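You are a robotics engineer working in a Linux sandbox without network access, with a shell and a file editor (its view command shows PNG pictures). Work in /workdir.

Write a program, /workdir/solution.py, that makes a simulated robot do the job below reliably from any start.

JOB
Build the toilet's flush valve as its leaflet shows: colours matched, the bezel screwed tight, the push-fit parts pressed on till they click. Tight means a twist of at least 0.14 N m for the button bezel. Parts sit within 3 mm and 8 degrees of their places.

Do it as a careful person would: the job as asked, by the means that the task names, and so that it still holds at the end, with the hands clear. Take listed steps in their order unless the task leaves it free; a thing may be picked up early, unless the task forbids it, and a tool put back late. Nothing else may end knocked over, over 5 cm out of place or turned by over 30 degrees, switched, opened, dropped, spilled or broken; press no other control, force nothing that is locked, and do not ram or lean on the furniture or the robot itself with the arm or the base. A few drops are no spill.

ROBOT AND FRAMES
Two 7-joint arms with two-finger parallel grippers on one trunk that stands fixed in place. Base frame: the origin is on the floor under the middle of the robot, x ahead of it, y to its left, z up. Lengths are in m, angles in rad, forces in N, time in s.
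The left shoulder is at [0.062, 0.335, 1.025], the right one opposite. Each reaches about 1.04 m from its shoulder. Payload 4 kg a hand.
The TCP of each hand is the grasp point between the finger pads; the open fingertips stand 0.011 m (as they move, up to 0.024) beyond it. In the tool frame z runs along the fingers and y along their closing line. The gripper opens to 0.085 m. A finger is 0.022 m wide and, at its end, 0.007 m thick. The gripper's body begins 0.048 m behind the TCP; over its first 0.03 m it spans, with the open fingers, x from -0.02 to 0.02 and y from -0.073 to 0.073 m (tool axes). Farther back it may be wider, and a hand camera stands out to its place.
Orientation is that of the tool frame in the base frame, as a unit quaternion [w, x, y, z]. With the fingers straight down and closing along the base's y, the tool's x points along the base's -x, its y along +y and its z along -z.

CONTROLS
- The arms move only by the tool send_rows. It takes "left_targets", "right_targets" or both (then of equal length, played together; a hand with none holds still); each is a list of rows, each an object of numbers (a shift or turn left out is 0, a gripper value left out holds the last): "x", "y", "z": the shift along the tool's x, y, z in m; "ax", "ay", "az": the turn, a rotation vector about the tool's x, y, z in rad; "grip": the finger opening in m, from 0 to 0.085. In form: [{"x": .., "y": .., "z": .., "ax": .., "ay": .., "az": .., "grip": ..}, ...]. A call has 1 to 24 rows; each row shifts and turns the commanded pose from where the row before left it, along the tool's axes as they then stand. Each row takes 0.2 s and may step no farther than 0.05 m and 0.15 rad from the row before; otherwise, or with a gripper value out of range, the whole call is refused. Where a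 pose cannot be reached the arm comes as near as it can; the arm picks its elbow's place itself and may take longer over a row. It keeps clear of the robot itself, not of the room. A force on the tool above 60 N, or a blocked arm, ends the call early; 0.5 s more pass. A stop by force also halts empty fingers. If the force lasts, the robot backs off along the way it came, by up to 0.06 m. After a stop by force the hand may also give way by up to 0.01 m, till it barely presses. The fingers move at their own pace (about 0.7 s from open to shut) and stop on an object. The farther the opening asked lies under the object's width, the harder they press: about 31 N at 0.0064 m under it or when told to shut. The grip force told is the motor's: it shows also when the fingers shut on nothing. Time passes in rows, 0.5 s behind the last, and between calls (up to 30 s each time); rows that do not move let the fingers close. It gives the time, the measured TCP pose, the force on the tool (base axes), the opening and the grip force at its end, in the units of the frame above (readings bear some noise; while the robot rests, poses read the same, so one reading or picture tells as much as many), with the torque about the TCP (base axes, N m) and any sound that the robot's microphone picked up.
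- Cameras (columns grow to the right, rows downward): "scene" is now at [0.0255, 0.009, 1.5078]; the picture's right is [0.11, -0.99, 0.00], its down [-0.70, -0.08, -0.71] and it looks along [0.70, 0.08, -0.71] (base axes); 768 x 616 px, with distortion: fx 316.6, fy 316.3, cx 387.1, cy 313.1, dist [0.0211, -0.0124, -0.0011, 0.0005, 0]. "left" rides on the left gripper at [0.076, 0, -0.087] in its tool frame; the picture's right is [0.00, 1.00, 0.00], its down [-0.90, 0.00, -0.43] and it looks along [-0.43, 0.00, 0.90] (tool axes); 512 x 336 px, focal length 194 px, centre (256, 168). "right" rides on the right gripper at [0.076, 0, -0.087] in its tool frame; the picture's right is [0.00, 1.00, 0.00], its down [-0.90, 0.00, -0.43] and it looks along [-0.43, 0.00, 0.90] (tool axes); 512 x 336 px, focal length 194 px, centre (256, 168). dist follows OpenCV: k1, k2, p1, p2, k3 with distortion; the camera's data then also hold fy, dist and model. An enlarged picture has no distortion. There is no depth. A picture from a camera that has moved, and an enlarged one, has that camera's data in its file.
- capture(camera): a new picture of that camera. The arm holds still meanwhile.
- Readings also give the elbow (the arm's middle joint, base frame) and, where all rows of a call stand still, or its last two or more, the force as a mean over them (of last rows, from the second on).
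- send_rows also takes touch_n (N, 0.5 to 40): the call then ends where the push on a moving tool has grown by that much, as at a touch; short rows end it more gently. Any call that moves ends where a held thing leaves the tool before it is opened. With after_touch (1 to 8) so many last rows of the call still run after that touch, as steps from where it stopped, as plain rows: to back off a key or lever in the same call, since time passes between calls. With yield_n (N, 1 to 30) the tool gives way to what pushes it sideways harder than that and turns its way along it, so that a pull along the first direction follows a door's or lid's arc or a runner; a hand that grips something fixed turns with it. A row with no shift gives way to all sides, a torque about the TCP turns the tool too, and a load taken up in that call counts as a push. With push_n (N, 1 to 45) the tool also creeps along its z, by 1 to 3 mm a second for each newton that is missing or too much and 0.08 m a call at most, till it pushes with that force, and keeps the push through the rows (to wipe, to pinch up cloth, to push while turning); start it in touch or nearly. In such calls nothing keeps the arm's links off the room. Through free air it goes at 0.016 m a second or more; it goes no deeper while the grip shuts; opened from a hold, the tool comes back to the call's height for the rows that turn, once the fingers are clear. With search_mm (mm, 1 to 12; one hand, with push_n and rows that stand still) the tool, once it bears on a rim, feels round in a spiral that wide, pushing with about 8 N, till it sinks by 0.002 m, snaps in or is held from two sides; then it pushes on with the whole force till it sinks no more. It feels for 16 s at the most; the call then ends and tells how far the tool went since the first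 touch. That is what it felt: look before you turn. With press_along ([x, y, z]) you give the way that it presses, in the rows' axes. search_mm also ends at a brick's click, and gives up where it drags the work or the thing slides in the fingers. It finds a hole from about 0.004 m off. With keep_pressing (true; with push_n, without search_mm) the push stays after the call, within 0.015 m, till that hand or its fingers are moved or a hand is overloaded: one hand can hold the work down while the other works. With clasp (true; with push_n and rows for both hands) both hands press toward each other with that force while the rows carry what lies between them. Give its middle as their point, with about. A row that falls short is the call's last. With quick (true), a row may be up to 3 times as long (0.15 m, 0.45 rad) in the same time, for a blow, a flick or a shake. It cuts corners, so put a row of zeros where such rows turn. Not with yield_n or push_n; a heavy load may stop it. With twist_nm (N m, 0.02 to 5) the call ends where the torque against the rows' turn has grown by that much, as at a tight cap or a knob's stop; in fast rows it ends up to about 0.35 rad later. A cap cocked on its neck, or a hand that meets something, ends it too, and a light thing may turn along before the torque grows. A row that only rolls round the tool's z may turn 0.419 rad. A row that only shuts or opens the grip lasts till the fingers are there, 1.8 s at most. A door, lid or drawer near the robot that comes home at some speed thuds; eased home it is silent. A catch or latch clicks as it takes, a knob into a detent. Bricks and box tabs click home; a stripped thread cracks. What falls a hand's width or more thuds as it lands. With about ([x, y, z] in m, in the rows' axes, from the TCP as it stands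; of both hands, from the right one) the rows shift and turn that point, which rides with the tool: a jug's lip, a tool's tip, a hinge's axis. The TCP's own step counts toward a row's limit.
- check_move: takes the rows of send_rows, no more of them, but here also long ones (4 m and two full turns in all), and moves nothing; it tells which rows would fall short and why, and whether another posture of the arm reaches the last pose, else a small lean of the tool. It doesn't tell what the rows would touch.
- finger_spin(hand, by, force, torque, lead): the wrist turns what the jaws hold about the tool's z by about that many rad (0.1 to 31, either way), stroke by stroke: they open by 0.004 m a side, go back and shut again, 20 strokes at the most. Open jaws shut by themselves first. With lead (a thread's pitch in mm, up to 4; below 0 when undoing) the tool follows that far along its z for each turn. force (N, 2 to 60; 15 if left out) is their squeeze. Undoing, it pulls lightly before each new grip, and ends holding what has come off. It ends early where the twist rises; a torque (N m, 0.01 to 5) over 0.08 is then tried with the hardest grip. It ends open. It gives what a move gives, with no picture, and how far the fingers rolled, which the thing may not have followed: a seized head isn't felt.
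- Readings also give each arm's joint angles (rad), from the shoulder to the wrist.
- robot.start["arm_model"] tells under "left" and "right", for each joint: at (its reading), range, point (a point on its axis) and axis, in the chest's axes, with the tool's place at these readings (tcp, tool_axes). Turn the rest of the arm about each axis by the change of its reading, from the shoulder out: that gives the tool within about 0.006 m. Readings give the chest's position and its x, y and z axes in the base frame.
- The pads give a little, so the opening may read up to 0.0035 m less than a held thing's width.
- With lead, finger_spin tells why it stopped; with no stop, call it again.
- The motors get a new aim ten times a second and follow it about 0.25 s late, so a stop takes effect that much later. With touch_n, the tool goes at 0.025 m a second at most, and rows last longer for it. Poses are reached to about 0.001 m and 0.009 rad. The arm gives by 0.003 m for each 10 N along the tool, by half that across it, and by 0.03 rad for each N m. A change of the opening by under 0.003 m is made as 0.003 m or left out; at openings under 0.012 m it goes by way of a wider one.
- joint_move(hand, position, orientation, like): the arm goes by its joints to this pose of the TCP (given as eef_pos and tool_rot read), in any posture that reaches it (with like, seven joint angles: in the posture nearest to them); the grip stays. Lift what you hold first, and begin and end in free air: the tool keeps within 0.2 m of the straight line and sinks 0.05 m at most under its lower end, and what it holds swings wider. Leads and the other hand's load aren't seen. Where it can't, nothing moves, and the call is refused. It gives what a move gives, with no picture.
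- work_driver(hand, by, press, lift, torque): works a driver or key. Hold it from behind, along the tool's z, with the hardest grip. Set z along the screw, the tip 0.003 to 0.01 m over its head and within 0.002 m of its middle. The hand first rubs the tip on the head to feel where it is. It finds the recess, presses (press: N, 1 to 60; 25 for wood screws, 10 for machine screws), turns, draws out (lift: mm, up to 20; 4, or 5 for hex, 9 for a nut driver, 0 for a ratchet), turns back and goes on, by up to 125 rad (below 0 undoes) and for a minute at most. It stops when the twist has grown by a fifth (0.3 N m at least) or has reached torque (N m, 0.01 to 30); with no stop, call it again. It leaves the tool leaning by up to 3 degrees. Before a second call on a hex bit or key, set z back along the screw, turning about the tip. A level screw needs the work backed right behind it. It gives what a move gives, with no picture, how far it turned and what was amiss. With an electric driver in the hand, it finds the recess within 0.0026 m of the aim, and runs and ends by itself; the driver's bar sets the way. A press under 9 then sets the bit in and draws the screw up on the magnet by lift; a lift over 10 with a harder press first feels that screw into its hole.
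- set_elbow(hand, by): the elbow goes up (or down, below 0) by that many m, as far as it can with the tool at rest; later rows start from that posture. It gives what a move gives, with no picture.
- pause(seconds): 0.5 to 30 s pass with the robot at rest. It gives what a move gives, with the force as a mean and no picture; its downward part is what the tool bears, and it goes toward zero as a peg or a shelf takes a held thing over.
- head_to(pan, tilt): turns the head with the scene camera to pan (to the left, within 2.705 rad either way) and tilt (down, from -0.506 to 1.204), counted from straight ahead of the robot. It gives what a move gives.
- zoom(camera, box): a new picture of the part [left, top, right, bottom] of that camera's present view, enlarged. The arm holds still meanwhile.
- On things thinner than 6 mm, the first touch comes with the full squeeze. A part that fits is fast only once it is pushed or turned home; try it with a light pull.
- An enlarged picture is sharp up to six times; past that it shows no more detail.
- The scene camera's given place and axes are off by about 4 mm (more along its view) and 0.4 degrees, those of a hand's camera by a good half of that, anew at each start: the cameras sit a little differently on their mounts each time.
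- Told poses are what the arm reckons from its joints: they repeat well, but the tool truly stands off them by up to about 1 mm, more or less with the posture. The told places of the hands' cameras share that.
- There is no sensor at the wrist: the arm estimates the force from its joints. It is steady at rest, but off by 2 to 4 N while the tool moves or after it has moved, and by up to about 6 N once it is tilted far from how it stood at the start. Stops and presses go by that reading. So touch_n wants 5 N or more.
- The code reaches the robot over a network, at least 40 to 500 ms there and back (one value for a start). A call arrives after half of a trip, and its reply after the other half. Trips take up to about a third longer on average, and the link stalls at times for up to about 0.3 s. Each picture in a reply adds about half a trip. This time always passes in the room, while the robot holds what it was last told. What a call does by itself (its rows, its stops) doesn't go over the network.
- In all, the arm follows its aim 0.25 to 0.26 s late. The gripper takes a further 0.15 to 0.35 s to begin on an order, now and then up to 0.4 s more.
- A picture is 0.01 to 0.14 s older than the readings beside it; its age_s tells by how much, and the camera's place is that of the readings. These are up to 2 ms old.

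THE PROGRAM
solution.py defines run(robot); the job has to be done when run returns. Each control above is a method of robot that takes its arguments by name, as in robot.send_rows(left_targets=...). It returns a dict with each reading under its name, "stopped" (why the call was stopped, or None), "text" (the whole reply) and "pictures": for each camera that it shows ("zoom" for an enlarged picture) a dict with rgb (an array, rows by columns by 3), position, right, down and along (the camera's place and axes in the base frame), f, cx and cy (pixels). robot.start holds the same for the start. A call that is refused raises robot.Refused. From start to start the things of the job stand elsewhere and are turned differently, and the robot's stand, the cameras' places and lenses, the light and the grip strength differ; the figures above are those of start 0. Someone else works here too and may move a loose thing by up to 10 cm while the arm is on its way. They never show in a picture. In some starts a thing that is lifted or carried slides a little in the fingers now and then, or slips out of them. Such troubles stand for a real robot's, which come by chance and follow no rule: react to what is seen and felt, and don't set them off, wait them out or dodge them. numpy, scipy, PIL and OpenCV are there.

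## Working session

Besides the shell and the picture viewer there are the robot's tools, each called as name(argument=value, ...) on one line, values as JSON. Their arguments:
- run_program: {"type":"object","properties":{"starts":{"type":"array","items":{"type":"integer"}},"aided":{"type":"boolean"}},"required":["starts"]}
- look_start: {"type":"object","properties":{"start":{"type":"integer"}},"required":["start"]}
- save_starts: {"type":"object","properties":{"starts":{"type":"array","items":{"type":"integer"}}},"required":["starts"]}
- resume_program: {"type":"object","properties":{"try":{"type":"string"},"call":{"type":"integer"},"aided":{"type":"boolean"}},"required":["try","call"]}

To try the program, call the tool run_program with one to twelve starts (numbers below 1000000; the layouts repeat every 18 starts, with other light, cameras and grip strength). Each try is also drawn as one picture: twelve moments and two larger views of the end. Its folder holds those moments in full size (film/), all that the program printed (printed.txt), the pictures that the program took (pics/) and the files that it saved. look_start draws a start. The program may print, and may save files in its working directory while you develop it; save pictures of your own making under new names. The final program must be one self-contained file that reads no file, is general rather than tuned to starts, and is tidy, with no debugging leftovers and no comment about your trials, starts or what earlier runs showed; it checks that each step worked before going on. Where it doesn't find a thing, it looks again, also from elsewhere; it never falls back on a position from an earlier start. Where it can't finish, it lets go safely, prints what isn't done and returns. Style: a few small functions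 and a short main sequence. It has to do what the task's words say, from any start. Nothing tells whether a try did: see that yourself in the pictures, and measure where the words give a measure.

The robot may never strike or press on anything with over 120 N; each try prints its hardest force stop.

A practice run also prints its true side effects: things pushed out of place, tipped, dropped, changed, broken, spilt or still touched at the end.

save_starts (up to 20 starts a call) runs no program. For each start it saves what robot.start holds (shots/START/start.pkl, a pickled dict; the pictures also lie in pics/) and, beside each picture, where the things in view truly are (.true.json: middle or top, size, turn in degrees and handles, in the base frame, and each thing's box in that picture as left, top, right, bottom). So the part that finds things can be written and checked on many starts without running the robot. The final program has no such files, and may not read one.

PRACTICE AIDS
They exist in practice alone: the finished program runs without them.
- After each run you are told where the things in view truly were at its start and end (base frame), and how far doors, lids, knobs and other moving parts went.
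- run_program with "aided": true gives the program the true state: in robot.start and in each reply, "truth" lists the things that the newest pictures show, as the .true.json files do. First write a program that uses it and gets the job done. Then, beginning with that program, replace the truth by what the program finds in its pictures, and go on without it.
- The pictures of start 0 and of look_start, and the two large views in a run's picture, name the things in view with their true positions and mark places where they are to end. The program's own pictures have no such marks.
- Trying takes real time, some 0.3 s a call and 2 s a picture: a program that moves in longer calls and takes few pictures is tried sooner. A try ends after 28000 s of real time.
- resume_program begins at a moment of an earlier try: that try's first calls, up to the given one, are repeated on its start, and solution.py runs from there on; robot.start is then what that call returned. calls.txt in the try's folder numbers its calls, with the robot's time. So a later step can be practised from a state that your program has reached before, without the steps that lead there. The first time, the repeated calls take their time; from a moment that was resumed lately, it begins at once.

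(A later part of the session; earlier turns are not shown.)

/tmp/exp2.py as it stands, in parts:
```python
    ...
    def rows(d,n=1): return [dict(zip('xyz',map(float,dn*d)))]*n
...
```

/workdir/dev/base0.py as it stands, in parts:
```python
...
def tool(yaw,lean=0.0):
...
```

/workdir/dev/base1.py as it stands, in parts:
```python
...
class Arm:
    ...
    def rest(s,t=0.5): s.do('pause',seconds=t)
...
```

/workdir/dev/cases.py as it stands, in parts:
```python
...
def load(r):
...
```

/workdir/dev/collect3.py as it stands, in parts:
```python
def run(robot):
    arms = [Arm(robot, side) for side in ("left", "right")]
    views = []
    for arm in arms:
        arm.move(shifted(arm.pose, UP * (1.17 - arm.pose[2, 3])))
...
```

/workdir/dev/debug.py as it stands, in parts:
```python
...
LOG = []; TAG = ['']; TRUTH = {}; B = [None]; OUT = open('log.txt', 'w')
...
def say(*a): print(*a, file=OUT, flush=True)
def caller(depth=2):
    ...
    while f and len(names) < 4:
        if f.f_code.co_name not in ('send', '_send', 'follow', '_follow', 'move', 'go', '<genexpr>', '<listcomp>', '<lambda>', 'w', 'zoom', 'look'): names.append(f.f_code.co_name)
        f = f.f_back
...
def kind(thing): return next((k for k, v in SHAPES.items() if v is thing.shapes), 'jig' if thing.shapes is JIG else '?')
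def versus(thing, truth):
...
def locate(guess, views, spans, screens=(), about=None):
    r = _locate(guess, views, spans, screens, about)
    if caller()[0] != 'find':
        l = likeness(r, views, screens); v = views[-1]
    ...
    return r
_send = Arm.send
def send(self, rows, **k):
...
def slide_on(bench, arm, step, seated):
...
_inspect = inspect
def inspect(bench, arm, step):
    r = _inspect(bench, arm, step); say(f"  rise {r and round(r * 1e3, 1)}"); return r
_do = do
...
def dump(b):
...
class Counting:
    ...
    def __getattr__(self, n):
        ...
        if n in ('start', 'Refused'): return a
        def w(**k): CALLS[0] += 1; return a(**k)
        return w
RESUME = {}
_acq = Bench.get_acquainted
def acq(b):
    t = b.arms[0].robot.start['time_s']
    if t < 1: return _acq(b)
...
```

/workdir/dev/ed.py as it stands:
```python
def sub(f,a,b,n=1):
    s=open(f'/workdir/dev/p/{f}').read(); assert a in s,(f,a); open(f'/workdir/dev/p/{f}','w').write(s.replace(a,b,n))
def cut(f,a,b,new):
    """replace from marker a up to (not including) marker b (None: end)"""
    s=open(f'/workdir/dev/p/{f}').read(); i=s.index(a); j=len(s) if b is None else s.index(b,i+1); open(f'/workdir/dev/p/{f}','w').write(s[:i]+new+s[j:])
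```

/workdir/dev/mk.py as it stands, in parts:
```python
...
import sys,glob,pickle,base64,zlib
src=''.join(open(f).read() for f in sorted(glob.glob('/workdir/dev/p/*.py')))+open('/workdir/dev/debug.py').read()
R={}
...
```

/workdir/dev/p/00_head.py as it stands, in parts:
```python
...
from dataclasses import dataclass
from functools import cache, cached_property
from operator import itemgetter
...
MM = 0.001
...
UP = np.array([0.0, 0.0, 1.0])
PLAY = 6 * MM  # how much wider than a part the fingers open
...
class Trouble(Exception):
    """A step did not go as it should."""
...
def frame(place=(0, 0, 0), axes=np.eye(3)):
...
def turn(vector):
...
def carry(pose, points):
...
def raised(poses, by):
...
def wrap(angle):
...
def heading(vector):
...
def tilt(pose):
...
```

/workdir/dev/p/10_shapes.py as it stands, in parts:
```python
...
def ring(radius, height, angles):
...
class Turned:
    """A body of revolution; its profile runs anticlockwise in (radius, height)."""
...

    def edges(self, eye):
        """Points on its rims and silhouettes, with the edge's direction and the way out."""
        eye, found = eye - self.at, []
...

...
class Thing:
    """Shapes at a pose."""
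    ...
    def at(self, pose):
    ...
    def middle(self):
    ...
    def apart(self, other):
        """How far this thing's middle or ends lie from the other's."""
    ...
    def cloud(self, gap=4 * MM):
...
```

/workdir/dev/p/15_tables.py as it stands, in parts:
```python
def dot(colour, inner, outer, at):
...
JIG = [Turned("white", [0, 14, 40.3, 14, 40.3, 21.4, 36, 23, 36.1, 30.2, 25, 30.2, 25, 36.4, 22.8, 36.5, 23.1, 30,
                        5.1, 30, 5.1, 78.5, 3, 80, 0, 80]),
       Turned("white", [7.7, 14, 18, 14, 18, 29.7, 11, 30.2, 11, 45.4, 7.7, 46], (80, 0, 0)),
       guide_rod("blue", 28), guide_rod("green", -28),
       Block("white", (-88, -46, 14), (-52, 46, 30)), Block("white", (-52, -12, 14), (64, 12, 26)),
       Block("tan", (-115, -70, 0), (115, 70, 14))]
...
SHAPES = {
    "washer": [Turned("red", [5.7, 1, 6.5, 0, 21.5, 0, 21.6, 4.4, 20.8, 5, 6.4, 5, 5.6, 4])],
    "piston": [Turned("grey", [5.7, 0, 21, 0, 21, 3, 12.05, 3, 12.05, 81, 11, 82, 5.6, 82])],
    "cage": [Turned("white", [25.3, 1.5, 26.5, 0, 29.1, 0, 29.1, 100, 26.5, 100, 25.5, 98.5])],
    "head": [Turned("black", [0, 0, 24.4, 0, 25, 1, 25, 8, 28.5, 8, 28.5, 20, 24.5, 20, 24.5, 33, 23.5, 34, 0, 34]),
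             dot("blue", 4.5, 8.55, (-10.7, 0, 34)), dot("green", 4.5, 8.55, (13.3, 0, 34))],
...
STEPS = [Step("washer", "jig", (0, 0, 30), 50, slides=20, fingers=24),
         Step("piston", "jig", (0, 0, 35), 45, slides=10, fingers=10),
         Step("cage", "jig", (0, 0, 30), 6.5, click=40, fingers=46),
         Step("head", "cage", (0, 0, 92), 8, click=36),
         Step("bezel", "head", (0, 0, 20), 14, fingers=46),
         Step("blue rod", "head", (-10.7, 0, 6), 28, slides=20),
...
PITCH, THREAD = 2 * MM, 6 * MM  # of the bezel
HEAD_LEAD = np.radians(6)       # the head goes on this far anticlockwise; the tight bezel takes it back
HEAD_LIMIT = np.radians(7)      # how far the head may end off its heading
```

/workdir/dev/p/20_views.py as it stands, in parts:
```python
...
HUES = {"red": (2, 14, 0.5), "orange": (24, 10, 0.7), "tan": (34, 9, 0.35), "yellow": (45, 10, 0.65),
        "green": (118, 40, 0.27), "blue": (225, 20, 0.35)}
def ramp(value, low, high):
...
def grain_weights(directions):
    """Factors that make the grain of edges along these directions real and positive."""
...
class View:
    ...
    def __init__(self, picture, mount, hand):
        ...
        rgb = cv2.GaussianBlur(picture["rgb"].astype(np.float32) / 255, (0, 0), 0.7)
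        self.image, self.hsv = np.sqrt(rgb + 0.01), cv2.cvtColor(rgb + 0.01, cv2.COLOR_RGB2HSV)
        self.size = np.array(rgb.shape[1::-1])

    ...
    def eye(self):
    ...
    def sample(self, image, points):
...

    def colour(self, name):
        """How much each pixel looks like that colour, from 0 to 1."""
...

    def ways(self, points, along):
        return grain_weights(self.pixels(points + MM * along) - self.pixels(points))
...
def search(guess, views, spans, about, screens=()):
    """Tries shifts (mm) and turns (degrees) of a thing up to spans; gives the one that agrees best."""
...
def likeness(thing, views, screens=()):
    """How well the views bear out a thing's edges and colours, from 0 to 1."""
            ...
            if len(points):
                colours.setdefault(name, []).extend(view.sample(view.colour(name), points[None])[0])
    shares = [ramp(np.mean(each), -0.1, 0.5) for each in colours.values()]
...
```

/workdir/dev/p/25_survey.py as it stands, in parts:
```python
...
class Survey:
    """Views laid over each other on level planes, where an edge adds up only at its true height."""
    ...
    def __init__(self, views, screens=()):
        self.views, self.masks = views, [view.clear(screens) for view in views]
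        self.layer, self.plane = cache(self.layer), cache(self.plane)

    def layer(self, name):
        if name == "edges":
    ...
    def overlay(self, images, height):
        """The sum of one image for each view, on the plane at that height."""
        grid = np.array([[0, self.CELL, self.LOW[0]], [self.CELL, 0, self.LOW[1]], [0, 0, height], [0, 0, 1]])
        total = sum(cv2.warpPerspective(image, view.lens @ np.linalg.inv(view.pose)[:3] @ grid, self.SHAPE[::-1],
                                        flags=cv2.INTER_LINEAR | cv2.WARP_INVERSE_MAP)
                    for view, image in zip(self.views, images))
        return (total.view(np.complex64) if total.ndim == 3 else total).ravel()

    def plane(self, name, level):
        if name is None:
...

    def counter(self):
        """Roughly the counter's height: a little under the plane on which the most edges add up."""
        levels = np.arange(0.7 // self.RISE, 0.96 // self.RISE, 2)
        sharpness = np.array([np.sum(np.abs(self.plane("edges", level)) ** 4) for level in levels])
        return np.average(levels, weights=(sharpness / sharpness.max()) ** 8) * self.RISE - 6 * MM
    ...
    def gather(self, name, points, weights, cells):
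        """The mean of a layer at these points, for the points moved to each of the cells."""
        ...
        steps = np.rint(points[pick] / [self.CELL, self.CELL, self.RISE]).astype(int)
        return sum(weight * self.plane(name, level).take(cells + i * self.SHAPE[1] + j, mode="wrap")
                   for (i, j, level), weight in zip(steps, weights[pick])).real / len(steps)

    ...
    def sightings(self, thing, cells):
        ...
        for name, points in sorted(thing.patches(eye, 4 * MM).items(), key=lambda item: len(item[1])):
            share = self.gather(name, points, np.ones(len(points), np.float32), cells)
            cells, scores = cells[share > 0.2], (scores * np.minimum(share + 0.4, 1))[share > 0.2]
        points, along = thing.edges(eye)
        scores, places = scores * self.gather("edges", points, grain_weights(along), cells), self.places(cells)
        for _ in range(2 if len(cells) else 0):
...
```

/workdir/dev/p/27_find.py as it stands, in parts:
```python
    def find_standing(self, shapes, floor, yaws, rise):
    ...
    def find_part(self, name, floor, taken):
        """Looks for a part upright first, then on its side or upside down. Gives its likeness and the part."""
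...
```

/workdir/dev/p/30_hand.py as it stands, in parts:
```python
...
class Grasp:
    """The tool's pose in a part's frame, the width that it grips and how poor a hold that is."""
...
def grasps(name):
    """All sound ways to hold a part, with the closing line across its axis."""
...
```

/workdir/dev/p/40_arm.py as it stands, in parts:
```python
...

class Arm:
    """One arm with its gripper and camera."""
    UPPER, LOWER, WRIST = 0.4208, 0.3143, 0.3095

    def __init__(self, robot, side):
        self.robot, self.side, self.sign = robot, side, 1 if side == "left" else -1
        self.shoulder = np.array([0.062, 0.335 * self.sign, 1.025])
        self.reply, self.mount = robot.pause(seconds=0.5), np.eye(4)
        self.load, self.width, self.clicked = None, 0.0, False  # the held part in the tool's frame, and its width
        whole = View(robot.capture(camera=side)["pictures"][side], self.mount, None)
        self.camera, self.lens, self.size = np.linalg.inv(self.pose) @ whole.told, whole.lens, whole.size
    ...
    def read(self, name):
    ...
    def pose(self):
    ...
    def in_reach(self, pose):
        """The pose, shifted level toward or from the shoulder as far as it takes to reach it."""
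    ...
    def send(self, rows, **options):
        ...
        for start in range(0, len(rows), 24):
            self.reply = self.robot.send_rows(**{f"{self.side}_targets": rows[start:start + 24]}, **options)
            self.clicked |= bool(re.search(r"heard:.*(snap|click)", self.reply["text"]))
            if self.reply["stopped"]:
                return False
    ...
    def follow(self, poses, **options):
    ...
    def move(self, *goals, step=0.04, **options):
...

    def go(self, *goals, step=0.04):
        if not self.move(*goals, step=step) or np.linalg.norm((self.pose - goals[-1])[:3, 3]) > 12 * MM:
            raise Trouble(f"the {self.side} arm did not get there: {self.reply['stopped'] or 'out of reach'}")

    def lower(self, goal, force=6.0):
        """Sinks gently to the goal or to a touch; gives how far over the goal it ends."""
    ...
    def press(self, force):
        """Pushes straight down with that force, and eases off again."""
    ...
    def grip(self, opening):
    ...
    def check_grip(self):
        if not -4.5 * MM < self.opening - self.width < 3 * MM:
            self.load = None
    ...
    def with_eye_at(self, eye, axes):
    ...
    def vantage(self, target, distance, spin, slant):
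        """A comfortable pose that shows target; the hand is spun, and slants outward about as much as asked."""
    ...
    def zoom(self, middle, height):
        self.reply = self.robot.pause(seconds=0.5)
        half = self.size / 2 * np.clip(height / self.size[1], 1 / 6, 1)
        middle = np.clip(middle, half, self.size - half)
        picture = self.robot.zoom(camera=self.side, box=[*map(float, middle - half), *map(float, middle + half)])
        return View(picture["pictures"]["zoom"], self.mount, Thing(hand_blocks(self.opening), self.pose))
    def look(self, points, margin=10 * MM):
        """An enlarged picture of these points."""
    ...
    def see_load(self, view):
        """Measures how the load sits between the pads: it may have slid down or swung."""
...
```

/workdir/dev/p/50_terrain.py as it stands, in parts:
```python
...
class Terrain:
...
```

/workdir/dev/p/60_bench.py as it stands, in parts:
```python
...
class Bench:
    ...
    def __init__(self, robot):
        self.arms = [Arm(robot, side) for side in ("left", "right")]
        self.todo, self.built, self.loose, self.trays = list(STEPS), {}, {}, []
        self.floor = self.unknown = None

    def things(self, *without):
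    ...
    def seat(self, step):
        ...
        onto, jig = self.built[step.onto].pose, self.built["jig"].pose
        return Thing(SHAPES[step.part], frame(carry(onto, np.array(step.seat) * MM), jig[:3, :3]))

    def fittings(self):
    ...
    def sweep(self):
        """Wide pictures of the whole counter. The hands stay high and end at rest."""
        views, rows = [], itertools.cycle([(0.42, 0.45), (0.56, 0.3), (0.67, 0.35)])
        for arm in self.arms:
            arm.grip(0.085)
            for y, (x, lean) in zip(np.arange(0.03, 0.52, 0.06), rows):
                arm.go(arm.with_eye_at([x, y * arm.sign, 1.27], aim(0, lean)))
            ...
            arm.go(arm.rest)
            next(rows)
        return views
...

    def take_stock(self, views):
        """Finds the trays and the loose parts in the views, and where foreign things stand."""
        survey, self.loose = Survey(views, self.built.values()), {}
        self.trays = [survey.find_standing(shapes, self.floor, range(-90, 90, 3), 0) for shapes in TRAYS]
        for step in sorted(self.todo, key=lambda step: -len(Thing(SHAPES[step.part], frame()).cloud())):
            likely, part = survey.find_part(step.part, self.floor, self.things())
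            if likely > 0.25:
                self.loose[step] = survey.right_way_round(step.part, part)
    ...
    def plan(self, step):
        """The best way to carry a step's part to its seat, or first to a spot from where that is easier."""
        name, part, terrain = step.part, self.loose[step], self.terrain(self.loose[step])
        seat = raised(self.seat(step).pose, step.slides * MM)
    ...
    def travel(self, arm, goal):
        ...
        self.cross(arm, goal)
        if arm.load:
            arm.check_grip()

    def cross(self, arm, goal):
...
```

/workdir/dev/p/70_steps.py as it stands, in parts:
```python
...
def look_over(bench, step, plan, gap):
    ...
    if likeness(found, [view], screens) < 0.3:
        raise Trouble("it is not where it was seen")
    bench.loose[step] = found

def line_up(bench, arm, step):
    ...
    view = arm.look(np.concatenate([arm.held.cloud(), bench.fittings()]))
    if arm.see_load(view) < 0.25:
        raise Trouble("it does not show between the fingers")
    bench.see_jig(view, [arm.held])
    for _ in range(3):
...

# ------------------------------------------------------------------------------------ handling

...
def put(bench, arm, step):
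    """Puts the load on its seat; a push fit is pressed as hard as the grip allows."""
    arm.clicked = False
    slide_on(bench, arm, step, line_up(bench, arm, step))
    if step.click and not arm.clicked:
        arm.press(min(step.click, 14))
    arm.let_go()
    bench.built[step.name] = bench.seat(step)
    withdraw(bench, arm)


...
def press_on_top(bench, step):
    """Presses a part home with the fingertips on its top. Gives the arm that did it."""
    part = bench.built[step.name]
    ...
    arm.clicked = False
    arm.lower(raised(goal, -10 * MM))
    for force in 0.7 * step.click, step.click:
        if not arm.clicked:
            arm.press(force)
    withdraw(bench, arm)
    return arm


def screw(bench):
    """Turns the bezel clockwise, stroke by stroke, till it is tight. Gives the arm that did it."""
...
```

```bash
cd /workdir; python - <<'EOF'
exec(open('/workdir/dev/ed.py').read())
# ---- link
sub('40_arm.py','''class Arm:
    """One arm with its gripper and camera."""''','''class Link:
    """Calls the robot and listens: clicked tells whether a part was last heard to go home, rather than to come off."""

    def __init__(self, robot):
        self.robot, self.clicked = robot, False

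    def __call__(self, control, **arguments):
        try:
            reply = getattr(self.robot, control)(**arguments)
        except self.robot.Refused as refusal:
            raise Trouble(f"the robot refused a call: {refusal}") from refusal
        for sound in re.findall("snap|click|pop", " ".join(re.findall("heard:.*", reply["text"]))):
            self.clicked = sound != "pop"
        return reply


class Arm:
    """One arm with its gripper and camera."""''')
sub('40_arm.py','''    def __init__(self, robot, side):
        self.robot, self.side, self.sign = robot, side, 1 if side == "left" else -1''','''    def __init__(self, link, side):
        self.link, self.side, self.sign = link, side, 1 if side == "left" else -1''')
sub('40_arm.py','robot.pause(seconds=0.5), np.eye(4)','link("pause", seconds=0.5), np.eye(4)')
sub('40_arm.py','self.load, self.width, self.clicked = None, 0.0, False  #','self.load, self.width = None, 0.0  #')
sub('40_arm.py','robot.capture(camera=side)','link("capture", camera=side)')
sub('40_arm.py','''self.robot.send_rows(**{f"{self.side}_targets": rows[start:start + 24]}, **options)
            self.clicked |= bool(re.search(r"heard:.*(snap|click)", self.reply["text"]))
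''','''self.link("send_rows", **{f"{self.side}_targets": rows[start:start + 24]}, **options)
''')
sub('40_arm.py','self.robot.pause(seconds=0.5)','self.link("pause", seconds=0.5)')
sub('40_arm.py','self.robot.zoom(camera=self.side, box','self.link("zoom", camera=self.side, box')
sub('40_arm.py','''    def go(self, *goals, step=0.04):
        if not self.move(*goals, step=step) or np.linalg.norm((self.pose - goals[-1])[:3, 3]) > 12 * MM:
            raise''','''    def go(self, *goals, step=0.04):
        arrived = self.move(*goals, step=min(step, 0.025) if self.load else step)
        self.check_grip()
        if not arrived or np.linalg.norm((self.pose - goals[-1])[:3, 3]) > 12 * MM:
            raise''')
sub('40_arm.py','if not -4.5 * MM < self.opening','if self.load and not -4.5 * MM < self.opening')
# ---- shapes
sub('10_shapes.py','''    def edges(self, eye):
        """Points on its rims''','''    def placed(self, pose):
        """The shape as it stands on an upright thing at that pose."""
        return Turned(self.colour, self.start / MM, carry(pose, self.at) / MM)

    def edges(self, eye):
        """Points on its rims''')
# ---- bench
sub('60_bench.py','''        self.arms = [Arm(robot, side) for side in ("left", "right")]
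        self.todo, self.built, self.loose, self.trays = list(STEPS), {}, {}, []
''','''        self.link = Link(robot)
        self.arms = [Arm(self.link, side) for side in ("left", "right")]
        self.todo, self.built, self.loose, self.trays, self.missed = list(STEPS), {}, {}, [], []
        self.rows = itertools.cycle([(0.42, 0.45), (0.56, 0.3), (0.67, 0.35)])
''')
sub('60_bench.py','''        views, rows = [], itertools.cycle([(0.42, 0.45), (0.56, 0.3), (0.67, 0.35)])
''','''        views = []
''')
sub('60_bench.py','0.52, 0.06), rows):','0.52, 0.06), self.rows):')
sub('60_bench.py','next(rows)','next(self.rows)')
sub('60_bench.py','The hands stay high and end at rest.','The hands stay high and end at rest. No sweep is like the last.')
sub('60_bench.py','''        if arm.load:
            arm.check_grip()
''','')
sub('60_bench.py','''    def take_stock(self, views):
        """Finds the trays and the loose parts in the views, and where foreign things stand."""
        survey, self.loose = Survey(views, self.built.values()), {}
''','''    def find_jig_again(self, views):
        """Finds the jig, with all that is built on it, wherever it stands now."""
        jig, *parts = self.built.values()
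        shapes = [shape.placed(np.linalg.inv(jig.pose) @ part.pose) for part in parts for shape in part.shapes]
        yaws = np.degrees(heading(jig.pose[:3, 0])) + np.arange(-45, 46, 3)
        self.move_jig(Survey(views).find_standing(JIG + shapes, self.floor, yaws, 0))

    def take_stock(self, views):
        """Finds the trays and the loose parts in the views, and where foreign things stand."""
        survey, self.loose = Survey(views, self.built.values()), {}
        mirages = [one for one, other in itertools.combinations(self.missed, 2) if one.apart(other) < 10 * MM]
''')
sub('60_bench.py','''        for step in sorted(self.todo, key=lambda step: -len(Thing(SHAPES[step.part], frame()).cloud())):
            likely, part = survey.find_part(step.part, self.floor, self.things())
''','''        wanted = [step for step in self.todo if step.name not in self.built]
        for step in sorted(wanted, key=lambda step: -len(Thing(SHAPES[step.part], frame()).cloud())):
            likely, part = survey.find_part(step.part, self.floor, self.things() + mirages)
''')
sub('60_bench.py','''        name, part, terrain = step.part,''','''        if step not in self.loose:
            raise Trouble("it is nowhere to be seen")
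        name, part, terrain = step.part,''')
sub('60_bench.py','''        return Thing(SHAPES[step.part], frame(carry(onto, np.array(step.seat) * MM), jig[:3, :3]))
''','''        axes = jig[:3, :3] @ turn(UP * HEAD_LEAD * (step.part == "head"))
        return Thing(SHAPES[step.part], frame(carry(onto, np.array(step.seat) * MM), axes))

    def head_offset(self):
        """How far anticlockwise the head stands on the jig."""
        return wrap(heading(self.built["head"].pose[:3, 0]) - heading(self.built["jig"].pose[:3, 0]))
''')
# ---- steps
sub('70_steps.py','''        raise Trouble("it is not where it was seen")
''','''        bench.missed.append(part)
        raise Trouble("it is not where it was seen")
''')
sub('70_steps.py','''    if arm.see_load(view) < 0.25:
        raise Trouble("it does not show between the fingers")
''','''    arm.see_load(view)
''')
cut('70_steps.py','def inspect(','# ------------------------------------------------------------------------------------ handling','''def inspect(bench, step):
    """Looks at a step's part from aside. Gives how high over its seat it is."""
    part = bench.built.setdefault(step.name, bench.seat(step))
    arm = min(bench.arms, key=lambda arm: np.linalg.norm(arm.pose[:3, 3] - part.middle))
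    top = part.middle * [1, 1, 0] + UP * part.cloud()[:, 2].max()
    axes = arm.pose[:3, :3] if np.linalg.norm(arm.pose[:3, 3] - top) < 0.15 else arm.vantage(top, 0.2, 0, 0.4)[:3, :3]
    poses = np.array([arm.with_eye_at(eye, axes) for eye in top + ring(0.1, 0.15, np.arange(12) * np.pi / 6)])
    bench.travel(arm, viewpoint(bench, arm, poses, part, top))
    bench.see_jig(arm.look(bench.fittings()))
    del bench.built[step.name]
    seat, screens, gap = bench.seat(step), bench.things(), max(3, step.mouth / 8)
    guesses = [seat.at(raised(seat.pose, rise * MM)) for rise in np.arange(0, step.mouth + 1, gap)]
    view = arm.look(np.concatenate([guesses[0].cloud(), guesses[-1].cloud()]))
    _, part = best_fit(guesses, view, [1.5, 1.5, gap * 0.7, 3, 3, 15 * (step.part == "head")], screens)
    if likeness(part, [view], screens) < 0.25:
        raise Trouble("it is not on the jig")
    rise = part.middle[2] - seat.middle[2]
    bench.built[step.name] = part.at(frame(seat.pose[:3, 3] + UP * rise * (rise > 2 * MM),
                                           turn(UP * heading(part.pose[:3, 0]))))
    return rise


def watch_head(bench, arm, turned, free):
    """Looks at the head through the bezel. While the bezel is free, the head moves only with the jig."""
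    head, bezel, jig = (bench.built[name] for name in ("head", "bezel", "jig"))
    view, doubt = arm.look(bezel.cloud(), 6 * MM), 0 if free else turned / 2
    guess = head.at(head.pose @ frame(axes=turn(-UP * doubt)))
    seen = locate(guess, [view], [4, 4, 0, 0, 0, np.degrees(doubt) + 6], [bezel])
    if likeness(seen, [view], [bezel]) < 0.25:
        raise Trouble("the head does not show under it")
    change = seen.pose @ np.linalg.inv(head.pose) if free else frame((seen.pose - head.pose)[:3, 3])
    bench.move_jig(jig.at(change @ jig.pose))
    bench.built["head"] = seen


''')
sub('70_steps.py','''    arm.clicked = False
    slide_on(bench, arm, step, line_up(bench, arm, step))
    if step.click and not arm.clicked:''','''    bench.link.clicked = False
    slide_on(bench, arm, step, line_up(bench, arm, step))
    if step.click and not bench.link.clicked:''')
sub('70_steps.py','''    arm.clicked = False
    arm.lower(raised(goal, -10 * MM))
    for force in 0.7 * step.click, step.click:
        if not arm.clicked:
            arm.press(force)
    withdraw(bench, arm)
    return arm
''','''    arm.lower(raised(goal, -10 * MM))
    bench.link.clicked = False
    for force in (0.7 * step.click, step.click) if step.click else (8, 12):
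        if not bench.link.clicked:
            arm.press(force)
    withdraw(bench, arm)
''')
sub('70_steps.py','on its top. Gives the arm that did it."""','on its top."""')
cut('70_steps.py','def screw(',None,'''def screw_grasp(bench, seat):
    """An arm, and its tool's pose relative to the bezel's seat, from which it can turn by a quarter."""
    options = grasps("bezel")
    costs = efforts(bench.arms, options, seat, bench.terrain(bench.built["bezel"]), 0.04)
    costs = np.max([np.roll(costs, shift, -1) for shift in range(10)], 0)
    costs += [[3 * np.arccos(-grasp.tool[2, 2])] for grasp in options]
    if not np.isfinite(costs.min()):
        raise Trouble("it cannot be turned within reach")
    arm, grasp, spin = np.unravel_index(costs.argmin(), costs.shape)
    return bench.arms[arm], SPINS[spin] @ options[grasp].tool, options[grasp].width


def stroke(bench, arm, hold, free):
    """Turns the gripped bezel by up to a quarter turn. Gives the angle, and whether the bezel is tight.

    The wrist cannot feel so small a twist. But the head gives way in the cage at well over the twist
    that is asked, so the bezel is tight once the head goes along with it. Past the angle that is
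    sure to be free, the hand turns only as far at a time as the head may go.
    """
    done = 0
    while done < np.pi / 2 - 0.07:
        before = bench.head_offset()
        room = (before + HEAD_LIMIT) % (2 * np.pi) - 0.03
        by = min(np.pi / 2 - done, max(free - done, room, 0.07))
        if not arm.follow(arc(hold, 0, by)):
            raise Trouble(f"the hand was stopped: {arm.reply['stopped']}")
        done += by
        watch_head(bench, arm, by, done < free + 0.01)
        if -HEAD_LIMIT < bench.head_offset() < -0.025 and wrap(before - bench.head_offset()) > 0.4 * by:
            return done, True
    return done, False


def arc(hold, begin, end):
    """The tool's poses as it turns clockwise about the z axis."""
    angles = np.linspace(begin, end, int(abs(end - begin) / 0.1) + 2)
    return np.array([frame(axes=turn(-UP * angle)) @ hold for angle in angles])


def screw(bench, step, rise):
    """Screws the bezel tight, bearing down a little so that the jig stands fast."""
    def over_seat():
        return frame(bench.seat(step).pose[:3, 3] + 3 * MM * UP)

    free = (min(rise, THREAD) - 1.2 * MM) / PITCH * 2 * np.pi
    arm, hold, width = screw_grasp(bench, over_seat())
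    bench.travel(arm, raised(over_seat() @ hold, 0.035))
    arm.grip(width + 2 * PLAY)
    arm.lower(over_seat() @ hold)
    for _ in range(24):
        arm.go(over_seat() @ hold)
        arm.grip(width - 8 * MM)
        arm.follow(np.array([hold, raised(hold, -3 * MM)]))
        done, tight = stroke(bench, arm, hold, free)
        arm.grip(width + 2 * PLAY)
        free -= done
        if tight:
            return withdraw(bench, arm)
        arm.go(*over_seat() @ arc(hold, done, 0)[1:])
    raise Trouble("it does not get tight")


# ------------------------------------------------------------------------------------- the job

def fetch(bench, step):
    """Brings a step's part onto its seat, by way of a stopover where no one grip will do."""
    for _ in range(3):
        plan = take(bench, step)
        if plan.stopover is None:
            return put(bench, plan.arm, step)
        set_down(bench, plan.arm, step, plan.stopover)
    raise Trouble("no grip brings it to its seat")


def do(bench, step):
    """Carries out a step and checks it."""
    if step.name not in bench.built:
        fetch(bench, step)
    rise = inspect(bench, step)
    if step.part == "bezel":
        screw(bench, step, rise)
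        rise = inspect(bench, step)
    elif rise > 2 * MM or step.click and not bench.link.clicked:
        press_on_top(bench, step)
        rise = inspect(bench, step)
    if rise > 2 * MM:
        raise Trouble("it is not down on its seat")


def clear_away(bench, step):
    """Leaves in a tray whatever is still held, and brings the hands to rest."""
    for arm in sorted(bench.arms, key=lambda arm: arm.pose[2, 3]):
        if arm.load:
            bench.cross(arm, arm.in_reach(bench.terrain().clear_over(raised(arm.pose, 0.02), arm.cloud())))
            put_back(bench, arm, step)
        arm.grip(arm.opening + PLAY)
        bench.cross(arm, arm.rest)


def put_back(bench, arm, step):
    """Sets the load down wherever that is easiest."""
    terrain, hold = bench.terrain(), Grasp(np.linalg.inv(arm.load.pose), arm.width, 0)
    spots = bench.stopovers(step.part, arm.held, terrain)
    set_down(bench, arm, step, min(spots, key=lambda spot: efforts([arm], [hold], spot, terrain, 0.04).min()))


def look_again(bench, step):
    """After a mishap: finds the jig and every loose part anew, and sees whether the step's part is on the jig."""
    clear_away(bench, step)
    views = bench.sweep()
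    bench.find_jig_again(views)
    bench.take_stock(views)


def persist(bench, step):
    """Tries a step till it has worked, a few times at most."""
    for attempt in range(6):
        try:
            if attempt:
                look_again(bench, step)
            return do(bench, step)
        except Trouble as trouble:
            print(f"{step.name}: {trouble}")
    raise Trouble("too many tries")


def run(robot):
    bench = Bench(robot)
    bench.get_acquainted()
    while bench.todo:
        persist(bench, bench.todo[0])
        bench.todo.pop(0)
    for arm in bench.arms:
        bench.cross(arm, arm.rest)
''')
s=open('/workdir/dev/debug.py').read()
s=s.replace('''def inspect(bench, arm, step):
    r = _inspect(bench, arm, step); say(f"  rise {r and round(r * 1e3, 1)}"); return r''','''def inspect(bench, step):
    r = _inspect(bench, step); say(f"  rise {r * 1e3:.1f}"); return r
_watch = watch_head
def watch_head(bench, arm, turned, free):
    _watch(bench, arm, turned, free); T = {t['name']: t['yaw'] for t in LOG[-1]['truth'] or []}
    say(f"    turn {np.degrees(turned):.0f} {'free' if free else ''} offset {np.degrees(bench.head_offset()):.1f} true {[T.get(n) for n in ('button bezel', 'valve head', 'flush valve outlet')]} f{arm.read('ft_force').round(0)}")
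_best = best_fit
def best_fit(guesses, view, spans, screens=(), about=None):
    l, r = _best(guesses, view, spans, screens, about); note(guesses[0], r, [view], screens, l); return l, r
_ti = Trouble.__init__
def _tinit(self, *a): _ti(self, *a); say('  TROUBLE', CALLS[0], caller()[:3], *a)
Trouble.__init__ = _tinit
_stock = Bench.take_stock
def stock(b, views):
    _stock(b, views); truth = [t for v in views for t in v.truth or []]; bad = []
    for s in b.todo:
        if s.name in b.built: continue
        v = versus(b.loose[s], truth) if s in b.loose else 'MISSING'
        if v == 'MISSING' or v and np.abs(np.array(v[4:v.index(']')].split(), float)).max() > 4 or tilt(b.loose[s].pose) > .1: bad.append(f'{s.name} {v}')
    say('  stock', versus(b.built['jig'], truth), bad); dump(b)
Bench.take_stock = stock''')
a=s.index("    if caller()[0] != 'find':"); b=s.index('_send = Arm.send')
s=s[:a]+'''    if caller()[0] not in ('find', 'best_fit'): note(guess, r, views, screens, likeness(r, views, screens))
    return r
def note(guess, r, views, screens, l):
    v = views[-1]; LOG[v.index]['fits'].append((kind(r), guess.pose, r.pose, [(kind(s), s.pose) for s in screens]))
    if caller()[1] != 'watch_head' or l < 0.4: say(f"    pic{v.index} {caller()[1]} {kind(r)} like {l:.2f} moved {((r.middle - guess.middle) * 1e3).round(1)} {versus(r, v.truth)}")
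'''+s[b:]
s=s.replace("b.arms[0].robot.start","b.link.robot.start")
s=s.replace("def w(**k): CALLS[0] += 1; return a(**k)","""def w(**k):
            CALLS[0] += 1; r = a(**k)
            if n != 'send_rows' and 'heard' in r['text']: say('    ', n, re.findall('heard:.*', r['text']))
            return r""")
s=s.replace("'zoom', 'look')","'zoom', 'look', '__call__')")
open('/workdir/dev/debug.py','w').write(s)
EOF
python dev/mk.py
```

```text
83931 []
```

run_program(starts=[8,14,1,3], aided=true)

```text
start 8: the simulator could not run this start; take another

start 14: the simulator could not run this start; take another

start 1: the simulator could not run this start; take another

start 3: the simulator could not run this start; take another
```

```bash
cd /workdir; ls -la runs | tail -8; ls -la runs/029* 2>/dev/null | head -30; df -h /workdir | tail -1; du -sh runs
```

```text
drwxr-xr-x  4 agent agent 4096 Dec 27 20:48 026_start14
drwxr-xr-x  4 agent agent 4096 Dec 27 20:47 026_start8
drwxr-xr-x  4 agent agent 4096 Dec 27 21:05 027_start8
drwxr-xr-x  4 agent agent 4096 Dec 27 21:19 028_start14
drwxr-xr-x  4 agent agent 4096 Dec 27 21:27 029_start1
drwxr-xr-x  4 agent agent 4096 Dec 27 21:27 029_start14
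drwxr-xr-x  4 agent agent 4096 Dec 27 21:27 029_start3
drwxr-xr-x  4 agent agent 4096 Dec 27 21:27 029_start8
runs/029_start1:
total 128
drwxr-xr-x  4 agent agent  4096 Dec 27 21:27 .
drwxr-xr-x 54 agent agent  4096 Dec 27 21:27 ..
drwxr-xr-x  2 agent agent 20480 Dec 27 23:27 .link
-rw-r--r--  1 agent agent  5718 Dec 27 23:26 log.txt
drwxr-xr-x  2 agent agent  4096 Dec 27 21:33 pics
-rw-r--r--  1 agent agent    39 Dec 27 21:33 printed.txt
-rw-r--r--  1 agent agent 83931 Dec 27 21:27 solution.py

runs/029_start14:
total 124
drwxr-xr-x  4 agent agent  4096 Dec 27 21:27 .
drwxr-xr-x 54 agent agent  4096 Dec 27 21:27 ..
drwxr-xr-x  2 agent agent 20480 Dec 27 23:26 .link
-rw-r--r--  1 agent agent  6605 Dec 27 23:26 log.txt
drwxr-xr-x  2 agent agent  4096 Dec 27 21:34 pics
-rw-r--r--  1 agent agent     0 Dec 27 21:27 printed.txt
-rw-r--r--  1 agent agent 83931 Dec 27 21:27 solution.py

runs/029_start3:
total 128
drwxr-xr-x  4 agent agent  4096 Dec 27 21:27 .
drwxr-xr-x 54 agent agent  4096 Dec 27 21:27 ..
drwxr-xr-x  2 agent agent 20480 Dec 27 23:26 .link
-rw-r--r--  1 agent agent  5619 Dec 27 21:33 log.txt
drwxr-xr-x  2 agent agent  4096 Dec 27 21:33 pics
-rw-r--r--  1 agent agent    27 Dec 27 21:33 printed.txt
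-rw-r--r--  1 agent agent 83931 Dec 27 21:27 solution.py

/dev/vda        252G  2.7G   79G   4% /
1.2G	runs
```

```bash
cd /workdir; for s in 1 14 3 8; do echo "== $s"; cat runs/029_start$s/printed.txt; tail -n 8 runs/029_start$s/log.txt | cut -c1-200; ls -lt --time-style=full-iso runs/029_start$s/.link | head -4; ls runs/029_start$s/.link | wc -l;  ls -lt --time-style=full-iso runs/029_start$s/pics | head -3; done; ps aux --sort=-%cpu | head -8 | cut -c1-160; free -m
```

```text
== 1
head: the jig is not where it was seen
  slide_on seated z157.5 aim[ 0.28  0.33 -0.  ] mouth 8
    [231] t404 lower<slide_on {'touch_n': 6.0} z160.9 w56.8 f[-1.2 -1.8  1.3] tq-0.04 TOUCH row 6
  in: off [ 0.4 -0.3  3.5]
    [232] t406 press<put {'touch_n': 14} z160.9 w56.8 f[-1.2 -1.5  2. ] tq-0.10 TOUCH row 8
    pic52 see_jig jig like 0.09 moved [-0.3  0.4 -0. ] err[-0.4 -1.2  0. ] tilt 0.0/0 yaw 99.9/100.0
  TROUBLE 237 ['see_jig', 'inspect', 'inspect'] the jig is not where it was seen
  stock err[ 0.2 -0.7  0. ] tilt 0.0/0 yaw 99.9/100.0 []
== head call 299 cpu 1263
total 3328
-rw-r--r-- 1 agent agent 3608 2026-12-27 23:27:00.181462445 +0000 call300
-rw-r--r-- 1 agent agent 1445 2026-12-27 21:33:43.011746514 +0000 call299
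-rw-r--r-- 1 agent agent  134 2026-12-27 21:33:42.621794105 +0000 call298
602
total 17212
-rw-r--r-- 1 agent agent    196 1970-01-01 00:00:00.000000000 +0000 000_left.json
-rw-r--r-- 1 agent agent 233963 1970-01-01 00:00:00.000000000 +0000 000_left.png
== 14
    [248] t464 press<press_on_top {'touch_n': 25.2} z182.5 w0.0 f[-0.3  1.3  5.4] tq-0.07 heard: snap | TOUCH row 12
    pic54 see_jig jig like 0.64 moved [-1.4  1.1 -0. ] err[-0.2 -0.5  0.3] tilt 0.0/0 yaw 126.4/126.0
    pic55 inspect head like 0.63 moved [-0.4  1.3  1.5] err[-0.4 -0.1  1.3] tilt 0.2/0 yaw 132.6/133.0
  rise 1.5
== bezel call 254 cpu 102
  plan 2.6 left aim[-0.87  0.6   0.  ] flaw 0.3 w0.057 
    pic56 look_over bezel like 0.73 moved [0. 1. 0.] err[ 0.4 -0.4 -0.2] tilt 0.0/0
  plan 2.7 right aim[0.52 0.6  0.  ] flaw 0.3 w0.057 
total 2896
-rw-r--r-- 1 agent agent 3123 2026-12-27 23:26:37.764849382 +0000 call260
-rw-r--r-- 1 agent agent  147 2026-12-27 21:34:16.194401100 +0000 call259
-rw-r--r-- 1 agent agent   58 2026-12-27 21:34:09.278400808 +0000 call258
522
total 15172
-rw-r--r-- 1 agent agent    197 1970-01-01 00:00:00.000000000 +0000 000_left.json
-rw-r--r-- 1 agent agent 257729 1970-01-01 00:00:00.000000000 +0000 000_left.png
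== 3
head: it is not on the jig
    pic51 line_up cage like 0.46 moved [ 0.1  0.4 -0. ] err[-0.6 -0.7 -1. ] tilt 0.0/0
  slide_on seated z156.7 aim[ 0.96  0.56 -0.  ] mouth 8
    [230] t408 lower<slide_on {'touch_n': 6.0} z158.9 w56.7 f[0.8 0.8 4.6] tq0.19 
  in: off [ 0.3 -0.3  2.2]
    [231] t410 press<put {'touch_n': 14} z157.6 w56.7 f[ 1.9  1.4 -2.6] tq0.15 heard: snap | TOUCH row 7
    pic52 see_jig jig like 0.49 moved [ 0.4 -0.3 -0. ] err[-0.3 -1.4 -0.6] tilt 0.0/0 yaw -87.7/-87.0
    pic53 inspect head like 0.74 moved [0.  0.1 0.1] err[-0.2 -0.8 -0.9] tilt 0.5/0 yaw -81.1/-81.0
  TROUBLE 238 ['inspect', 'inspect', 'do'] it is not on the jig
total 3328
-rw-r--r-- 1 agent agent    4 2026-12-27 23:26:37.418685434 +0000 end
-rw-r--r-- 1 agent agent 1447 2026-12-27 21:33:48.106399915 +0000 call300
-rw-r--r-- 1 agent agent  134 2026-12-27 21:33:47.525412223 +0000 call299
604
total 17812
-rw-r--r-- 1 agent agent    191 1970-01-01 00:00:00.000000000 +0000 000_left.json
-rw-r--r-- 1 agent agent 238690 1970-01-01 00:00:00.000000000 +0000 000_left.png
== 8
    pic57 look_over bezel like 0.67 moved [-0.2  0.3 -0. ] err[ 0.7  0.6 -0.2] tilt 0.0/0
    [256] t444 lower<take {'touch_n': 6.0} z29.0 w63.6 f[ 0.7 -0.1  0.7] tq0.01 
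    [257] t445 grip<close_on  z29.3 w58.0 f[0.7 0.8 3.3] tq0.01 
    pic58 see_load bezel like 0.53 moved [ 0.7  0.1 -0.2] err[ 0.9  0.1 -0.5] tilt 0.7/0
    pic58 see_jig jig like 0.53 moved [ 0.1  0.  -0. ] err[1.  0.  0.3] tilt 0.0/0 yaw -86.9/-87.0
    pic59 see_load bezel like 0.57 moved [-0.2  0.2 -0. ] err[ 0.2  0.3 -0.3] tilt 1.7/1
    pic59 line_up head like 0.74 moved [-0. -0. -0.] err[ 0.8  0.3 -0.2] tilt 0.0/0 yaw -81.0/-81.0
  slide_on seated z167.5 aim[-0.99  0.17  0.  ] mouth 14
total 2936
-rw-r--r-- 1 agent agent 1624 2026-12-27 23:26:37.869546837 +0000 call265
-rw-r--r-- 1 agent agent  145 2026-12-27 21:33:50.793295830 +0000 call264
-rw-r--r-- 1 agent agent   58 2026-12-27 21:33:50.321278643 +0000 call263
532
total 14912
-rw-r--r-- 1 agent agent    197 1970-01-01 00:00:00.000000000 +0000 000_left.json
-rw-r--r-- 1 agent agent 224276 1970-01-01 00:00:00.000000000 +0000 000_left.png
USER       PID %CPU %MEM    VSZ   RSS TTY      STAT START   TIME COMMAND
root        51 20.8  0.0      0     0 ?        S    17:26  75:13 [kswapd0]
root      5557  3.0  0.0      0     0 ?        I<   21:53   2:55 [kworker/1:2H-kblockd]
root      5554  0.3  0.0      0     0 ?        I    21:31   0:24 [kworker/0:0-virtio_vsock]
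root         1  0.3  0.3  65396 13632 ?        S<Ll 17:26   1:11 /process_api --firecracker-init --addr 0.0.0.0:2024 --max-ws-buffer-size 32768 --block-local-co
root      5472  0.1  0.0      0     0 ?        I    21:25   0:12 [kworker/1:2-cgroup_pidlist_destroy]
root      5566  0.1  0.0      0     0 ?        I    23:26   0:00 [kdamond.0]
               total        used        free      shared  buff/cache   available
Mem:            3984         325        3710          13         144        3659
Swap:              0           0           0
```

```bash
cd /workdir; python - <<'EOF'
exec(open('/workdir/dev/ed.py').read())
sub('00_head.py','import cache, cached_property','import cache, cached_property, lru_cache')
sub('25_survey.py','''        self.layer, self.plane = cache(self.layer), cache(self.plane)

    def layer(self, name):''','''
    @lru_cache(3)
    def layer(self, name):''')
cut('25_survey.py','    def plane(','    def counter(','''    @lru_cache(40)
    def cover(self, level):
        return np.float16(self.overlay(self.masks, level * self.RISE) + 1)

    @lru_cache(200)
    def plane(self, name, level):
        """The mean of a layer on a level, in hundredths: a row of one or two channels for each cell."""
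        total = self.overlay(self.layer(name), level * self.RISE).reshape(np.prod(self.SHAPE), -1)
        return np.int8(np.clip(100 * total / self.cover(level)[:, None], -127, 127))

''')
sub('25_survey.py','''        total = sum(cv2.warpPerspective(image, view.lens @ np.linalg.inv(view.pose)[:3] @ grid, self.SHAPE[::-1],
                                        flags=cv2.INTER_LINEAR | cv2.WARP_INVERSE_MAP)
                    for view, image in zip(self.views, images))
        return (total.view(np.complex64) if total.ndim == 3 else total).ravel()
''','''        return sum(cv2.warpPerspective(image, view.lens @ np.linalg.inv(view.pose)[:3] @ grid, self.SHAPE[::-1],
                                       flags=cv2.INTER_LINEAR | cv2.WARP_INVERSE_MAP)
                   for view, image in zip(self.views, images)).ravel()
''')
sub('25_survey.py','np.sum(np.abs(self.plane("edges", level)) ** 4)','np.sum(np.hypot(*self.plane("edges", level).T / 100) ** 4)')
sub('25_survey.py','''        return sum(weight * self.plane(name, level).take(cells + i * self.SHAPE[1] + j, mode="wrap")
                   for (i, j, level), weight in zip(steps, weights[pick])).real / len(steps)''','''        return sum(np.float32(self.plane(name, level).take(cells + i * self.SHAPE[1] + j, 0, mode="wrap")).dot(weight)
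                   for (i, j, level), weight in zip(steps, weights[pick])) / (100 * len(steps))''')
sub('25_survey.py','np.ones(len(points), np.float32), cells)','np.ones((len(points), 1), np.float32), cells)')
sub('25_survey.py','''        scores, places = scores * self.gather("edges", points, grain_weights(along), cells), self.places(cells)''','''        weights = grain_weights(along).conj()[:, None].view(np.float32)
        scores, places = scores * self.gather("edges", points, weights, cells), self.places(cells)''')
sub('20_views.py','self.image, self.hsv = np.sqrt(rgb + 0.01), cv2.cvtColor(rgb + 0.01, cv2.COLOR_RGB2HSV)\n        self.size = np.array(rgb.shape[1::-1])','self.image, self.size = np.sqrt(rgb + 0.01), np.array(rgb.shape[1::-1])')
cut('20_views.py','    def colour(self','    def ways(','''    def colour(self, name, points=None):
        """How much each pixel, or each of these points, looks like that colour, from 0 to 1."""
        shades = self.image if points is None else self.sample(self.image, points[None])
        hue, saturation, value = cv2.split(cv2.cvtColor(shades ** 2, cv2.COLOR_RGB2HSV))
        if name == "black":
            return ramp(value, 0.6, 0.35) * ramp(saturation * value, 0.16, 0.08)
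        if name in ("white", "grey"):
            return ramp(saturation, 0.45, 0.3) * ramp(value, *((0.15, 0.4) if name == "white" else (0.05, 0.15)))
        middle, width, least = HUES[name]
        off = np.abs((hue - middle + 180) % 360 - 180)
        return ramp(off, width * 1.3, width * 0.7) * ramp(saturation, least - 0.1, least + 0.05)

''')
sub('20_views.py','view.sample(view.colour(name), points[None])[0]','view.colour(name, points)[0]')
EOF
OMP_NUM_THREADS=1 python /tmp/mem.py; tail -n 22 runs/029_start3/log.txt | head -8 | cut -c1-150; OMP_NUM_THREADS=1 python -c "
import cv2,glob
print(sorted(glob.glob('/workdir/runs/029_start3/pics/*.png'))[-24:-17]); print(sorted(glob.glob('/workdir/runs/029_start1/pics/*.png'))[-24:-17])"
```

```text
import 84 MB peak 84 cpu 0
load 96 MB peak 96 cpu 0
views 138 MB peak 138 cpu 0
counter 234 MB peak 234 cpu 6
jig 288 MB peak 329 cpu 15
stock 422 MB peak 446 cpu 50
15
terrain 453 MB peak 453 cpu 50
grasps 456 MB peak 455 cpu 63
again 494 MB peak 494 cpu 70
stock 471 MB peak 528 cpu 102
    [200] t359 press<press_on_top {'touch_n': 28.0} z146.3 w40.7 f[-0.7  3.1  3.2] tq0.03 heard: snap | TOUCH row 19
    pic46 see_jig jig like 0.64 moved [ 0.4 -1.9 -0. ] err[-0.2 -1.  -0.6] tilt 0.0/0 yaw -87.6/-87.0
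    pic47 inspect cage like 0.67 moved [ 0.  -0.1  0.1] err[-0.2 -1.2 -0.9] tilt 0.7/0
  rise 0.1
== head call 206 cpu 93
  plan 4.1 right aim[0.88 0.6  0.  ] flaw 1.8 w0.057 
    pic48 look_over head like 0.72 moved [ 1.3 -1.8  0. ] err[ 1.1 -0.5 -1. ] tilt 0.0/0 yaw -89.7/-90.0
  plan 3.7 right aim[0.88 0.6  0.  ] flaw 1.2 w0.057 
['/workdir/runs/029_start3/pics/242_zoom.png', '/workdir/runs/029_start3/pics/246_zoom.png', '/workdir/runs/029_start3/pics/255_zoom.png', '/workdir/runs/029_start3/pics/258_zoom.png', '/workdir/runs/029_start3/pics/270_zoom.png', '/workdir/runs/029_start3/pics/272_zoom.png', '/workdir/runs/029_start3/pics/280_zoom.png']
['/workdir/runs/029_start1/pics/237_zoom.png', '/workdir/runs/029_start1/pics/242_zoom.png', '/workdir/runs/029_start1/pics/247_zoom.png', '/workdir/runs/029_start1/pics/255_zoom.png', '/workdir/runs/029_start1/pics/259_zoom.png', '/workdir/runs/029_start1/pics/270_zoom.png', '/workdir/runs/029_start1/pics/279_zoom.png']
```

```bash
cd /workdir; ls -l --time-style=full-iso runs/023_*/solution.py runs/023_*/printed.txt | awk '{print $7,$9}' | sort | cut -c1-8,19- ; python - <<'EOF'
import cv2,numpy as np
a=[cv2.imread(f) for f in ('/workdir/runs/029_start1/pics/237_zoom.png','/workdir/runs/029_start3/pics/238_zoom.png')]
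cv2.imwrite('/tmp/a.png',np.hstack(a))
EOF
```

```text
19:20:32 runs/023_start5/solution.py
19:20:33 runs/023_start0/solution.py
19:20:33 runs/023_start16/solution.py
19:20:33 runs/023_start6/solution.py
19:20:55 runs/023_start10/solution.py
19:20:57 runs/023_start14/solution.py
19:20:57 runs/023_start9/solution.py
19:21:30 runs/023_start5/printed.txt
19:21:39 runs/023_start0/printed.txt
19:21:41 runs/023_start6/printed.txt
19:21:42 runs/023_start16/printed.txt
19:21:52 runs/023_start10/printed.txt
19:21:57 runs/023_start9/printed.txt
19:21:58 runs/023_start14/printed.txt[ WARN:0@0.010] global loadsave.cpp:275 findDecoder imread_('/workdir/runs/029_start3/pics/238_zoom.png'): can't open/read file: check file path/integrity
Traceback (most recent call last):
  File "<stdin>", line 3, in <module>
ValueError: all the input arrays must have same number of dimensions, but the array at index 0 has 3 dimension(s) and the array at index 1 has 1 dimension(s)
```

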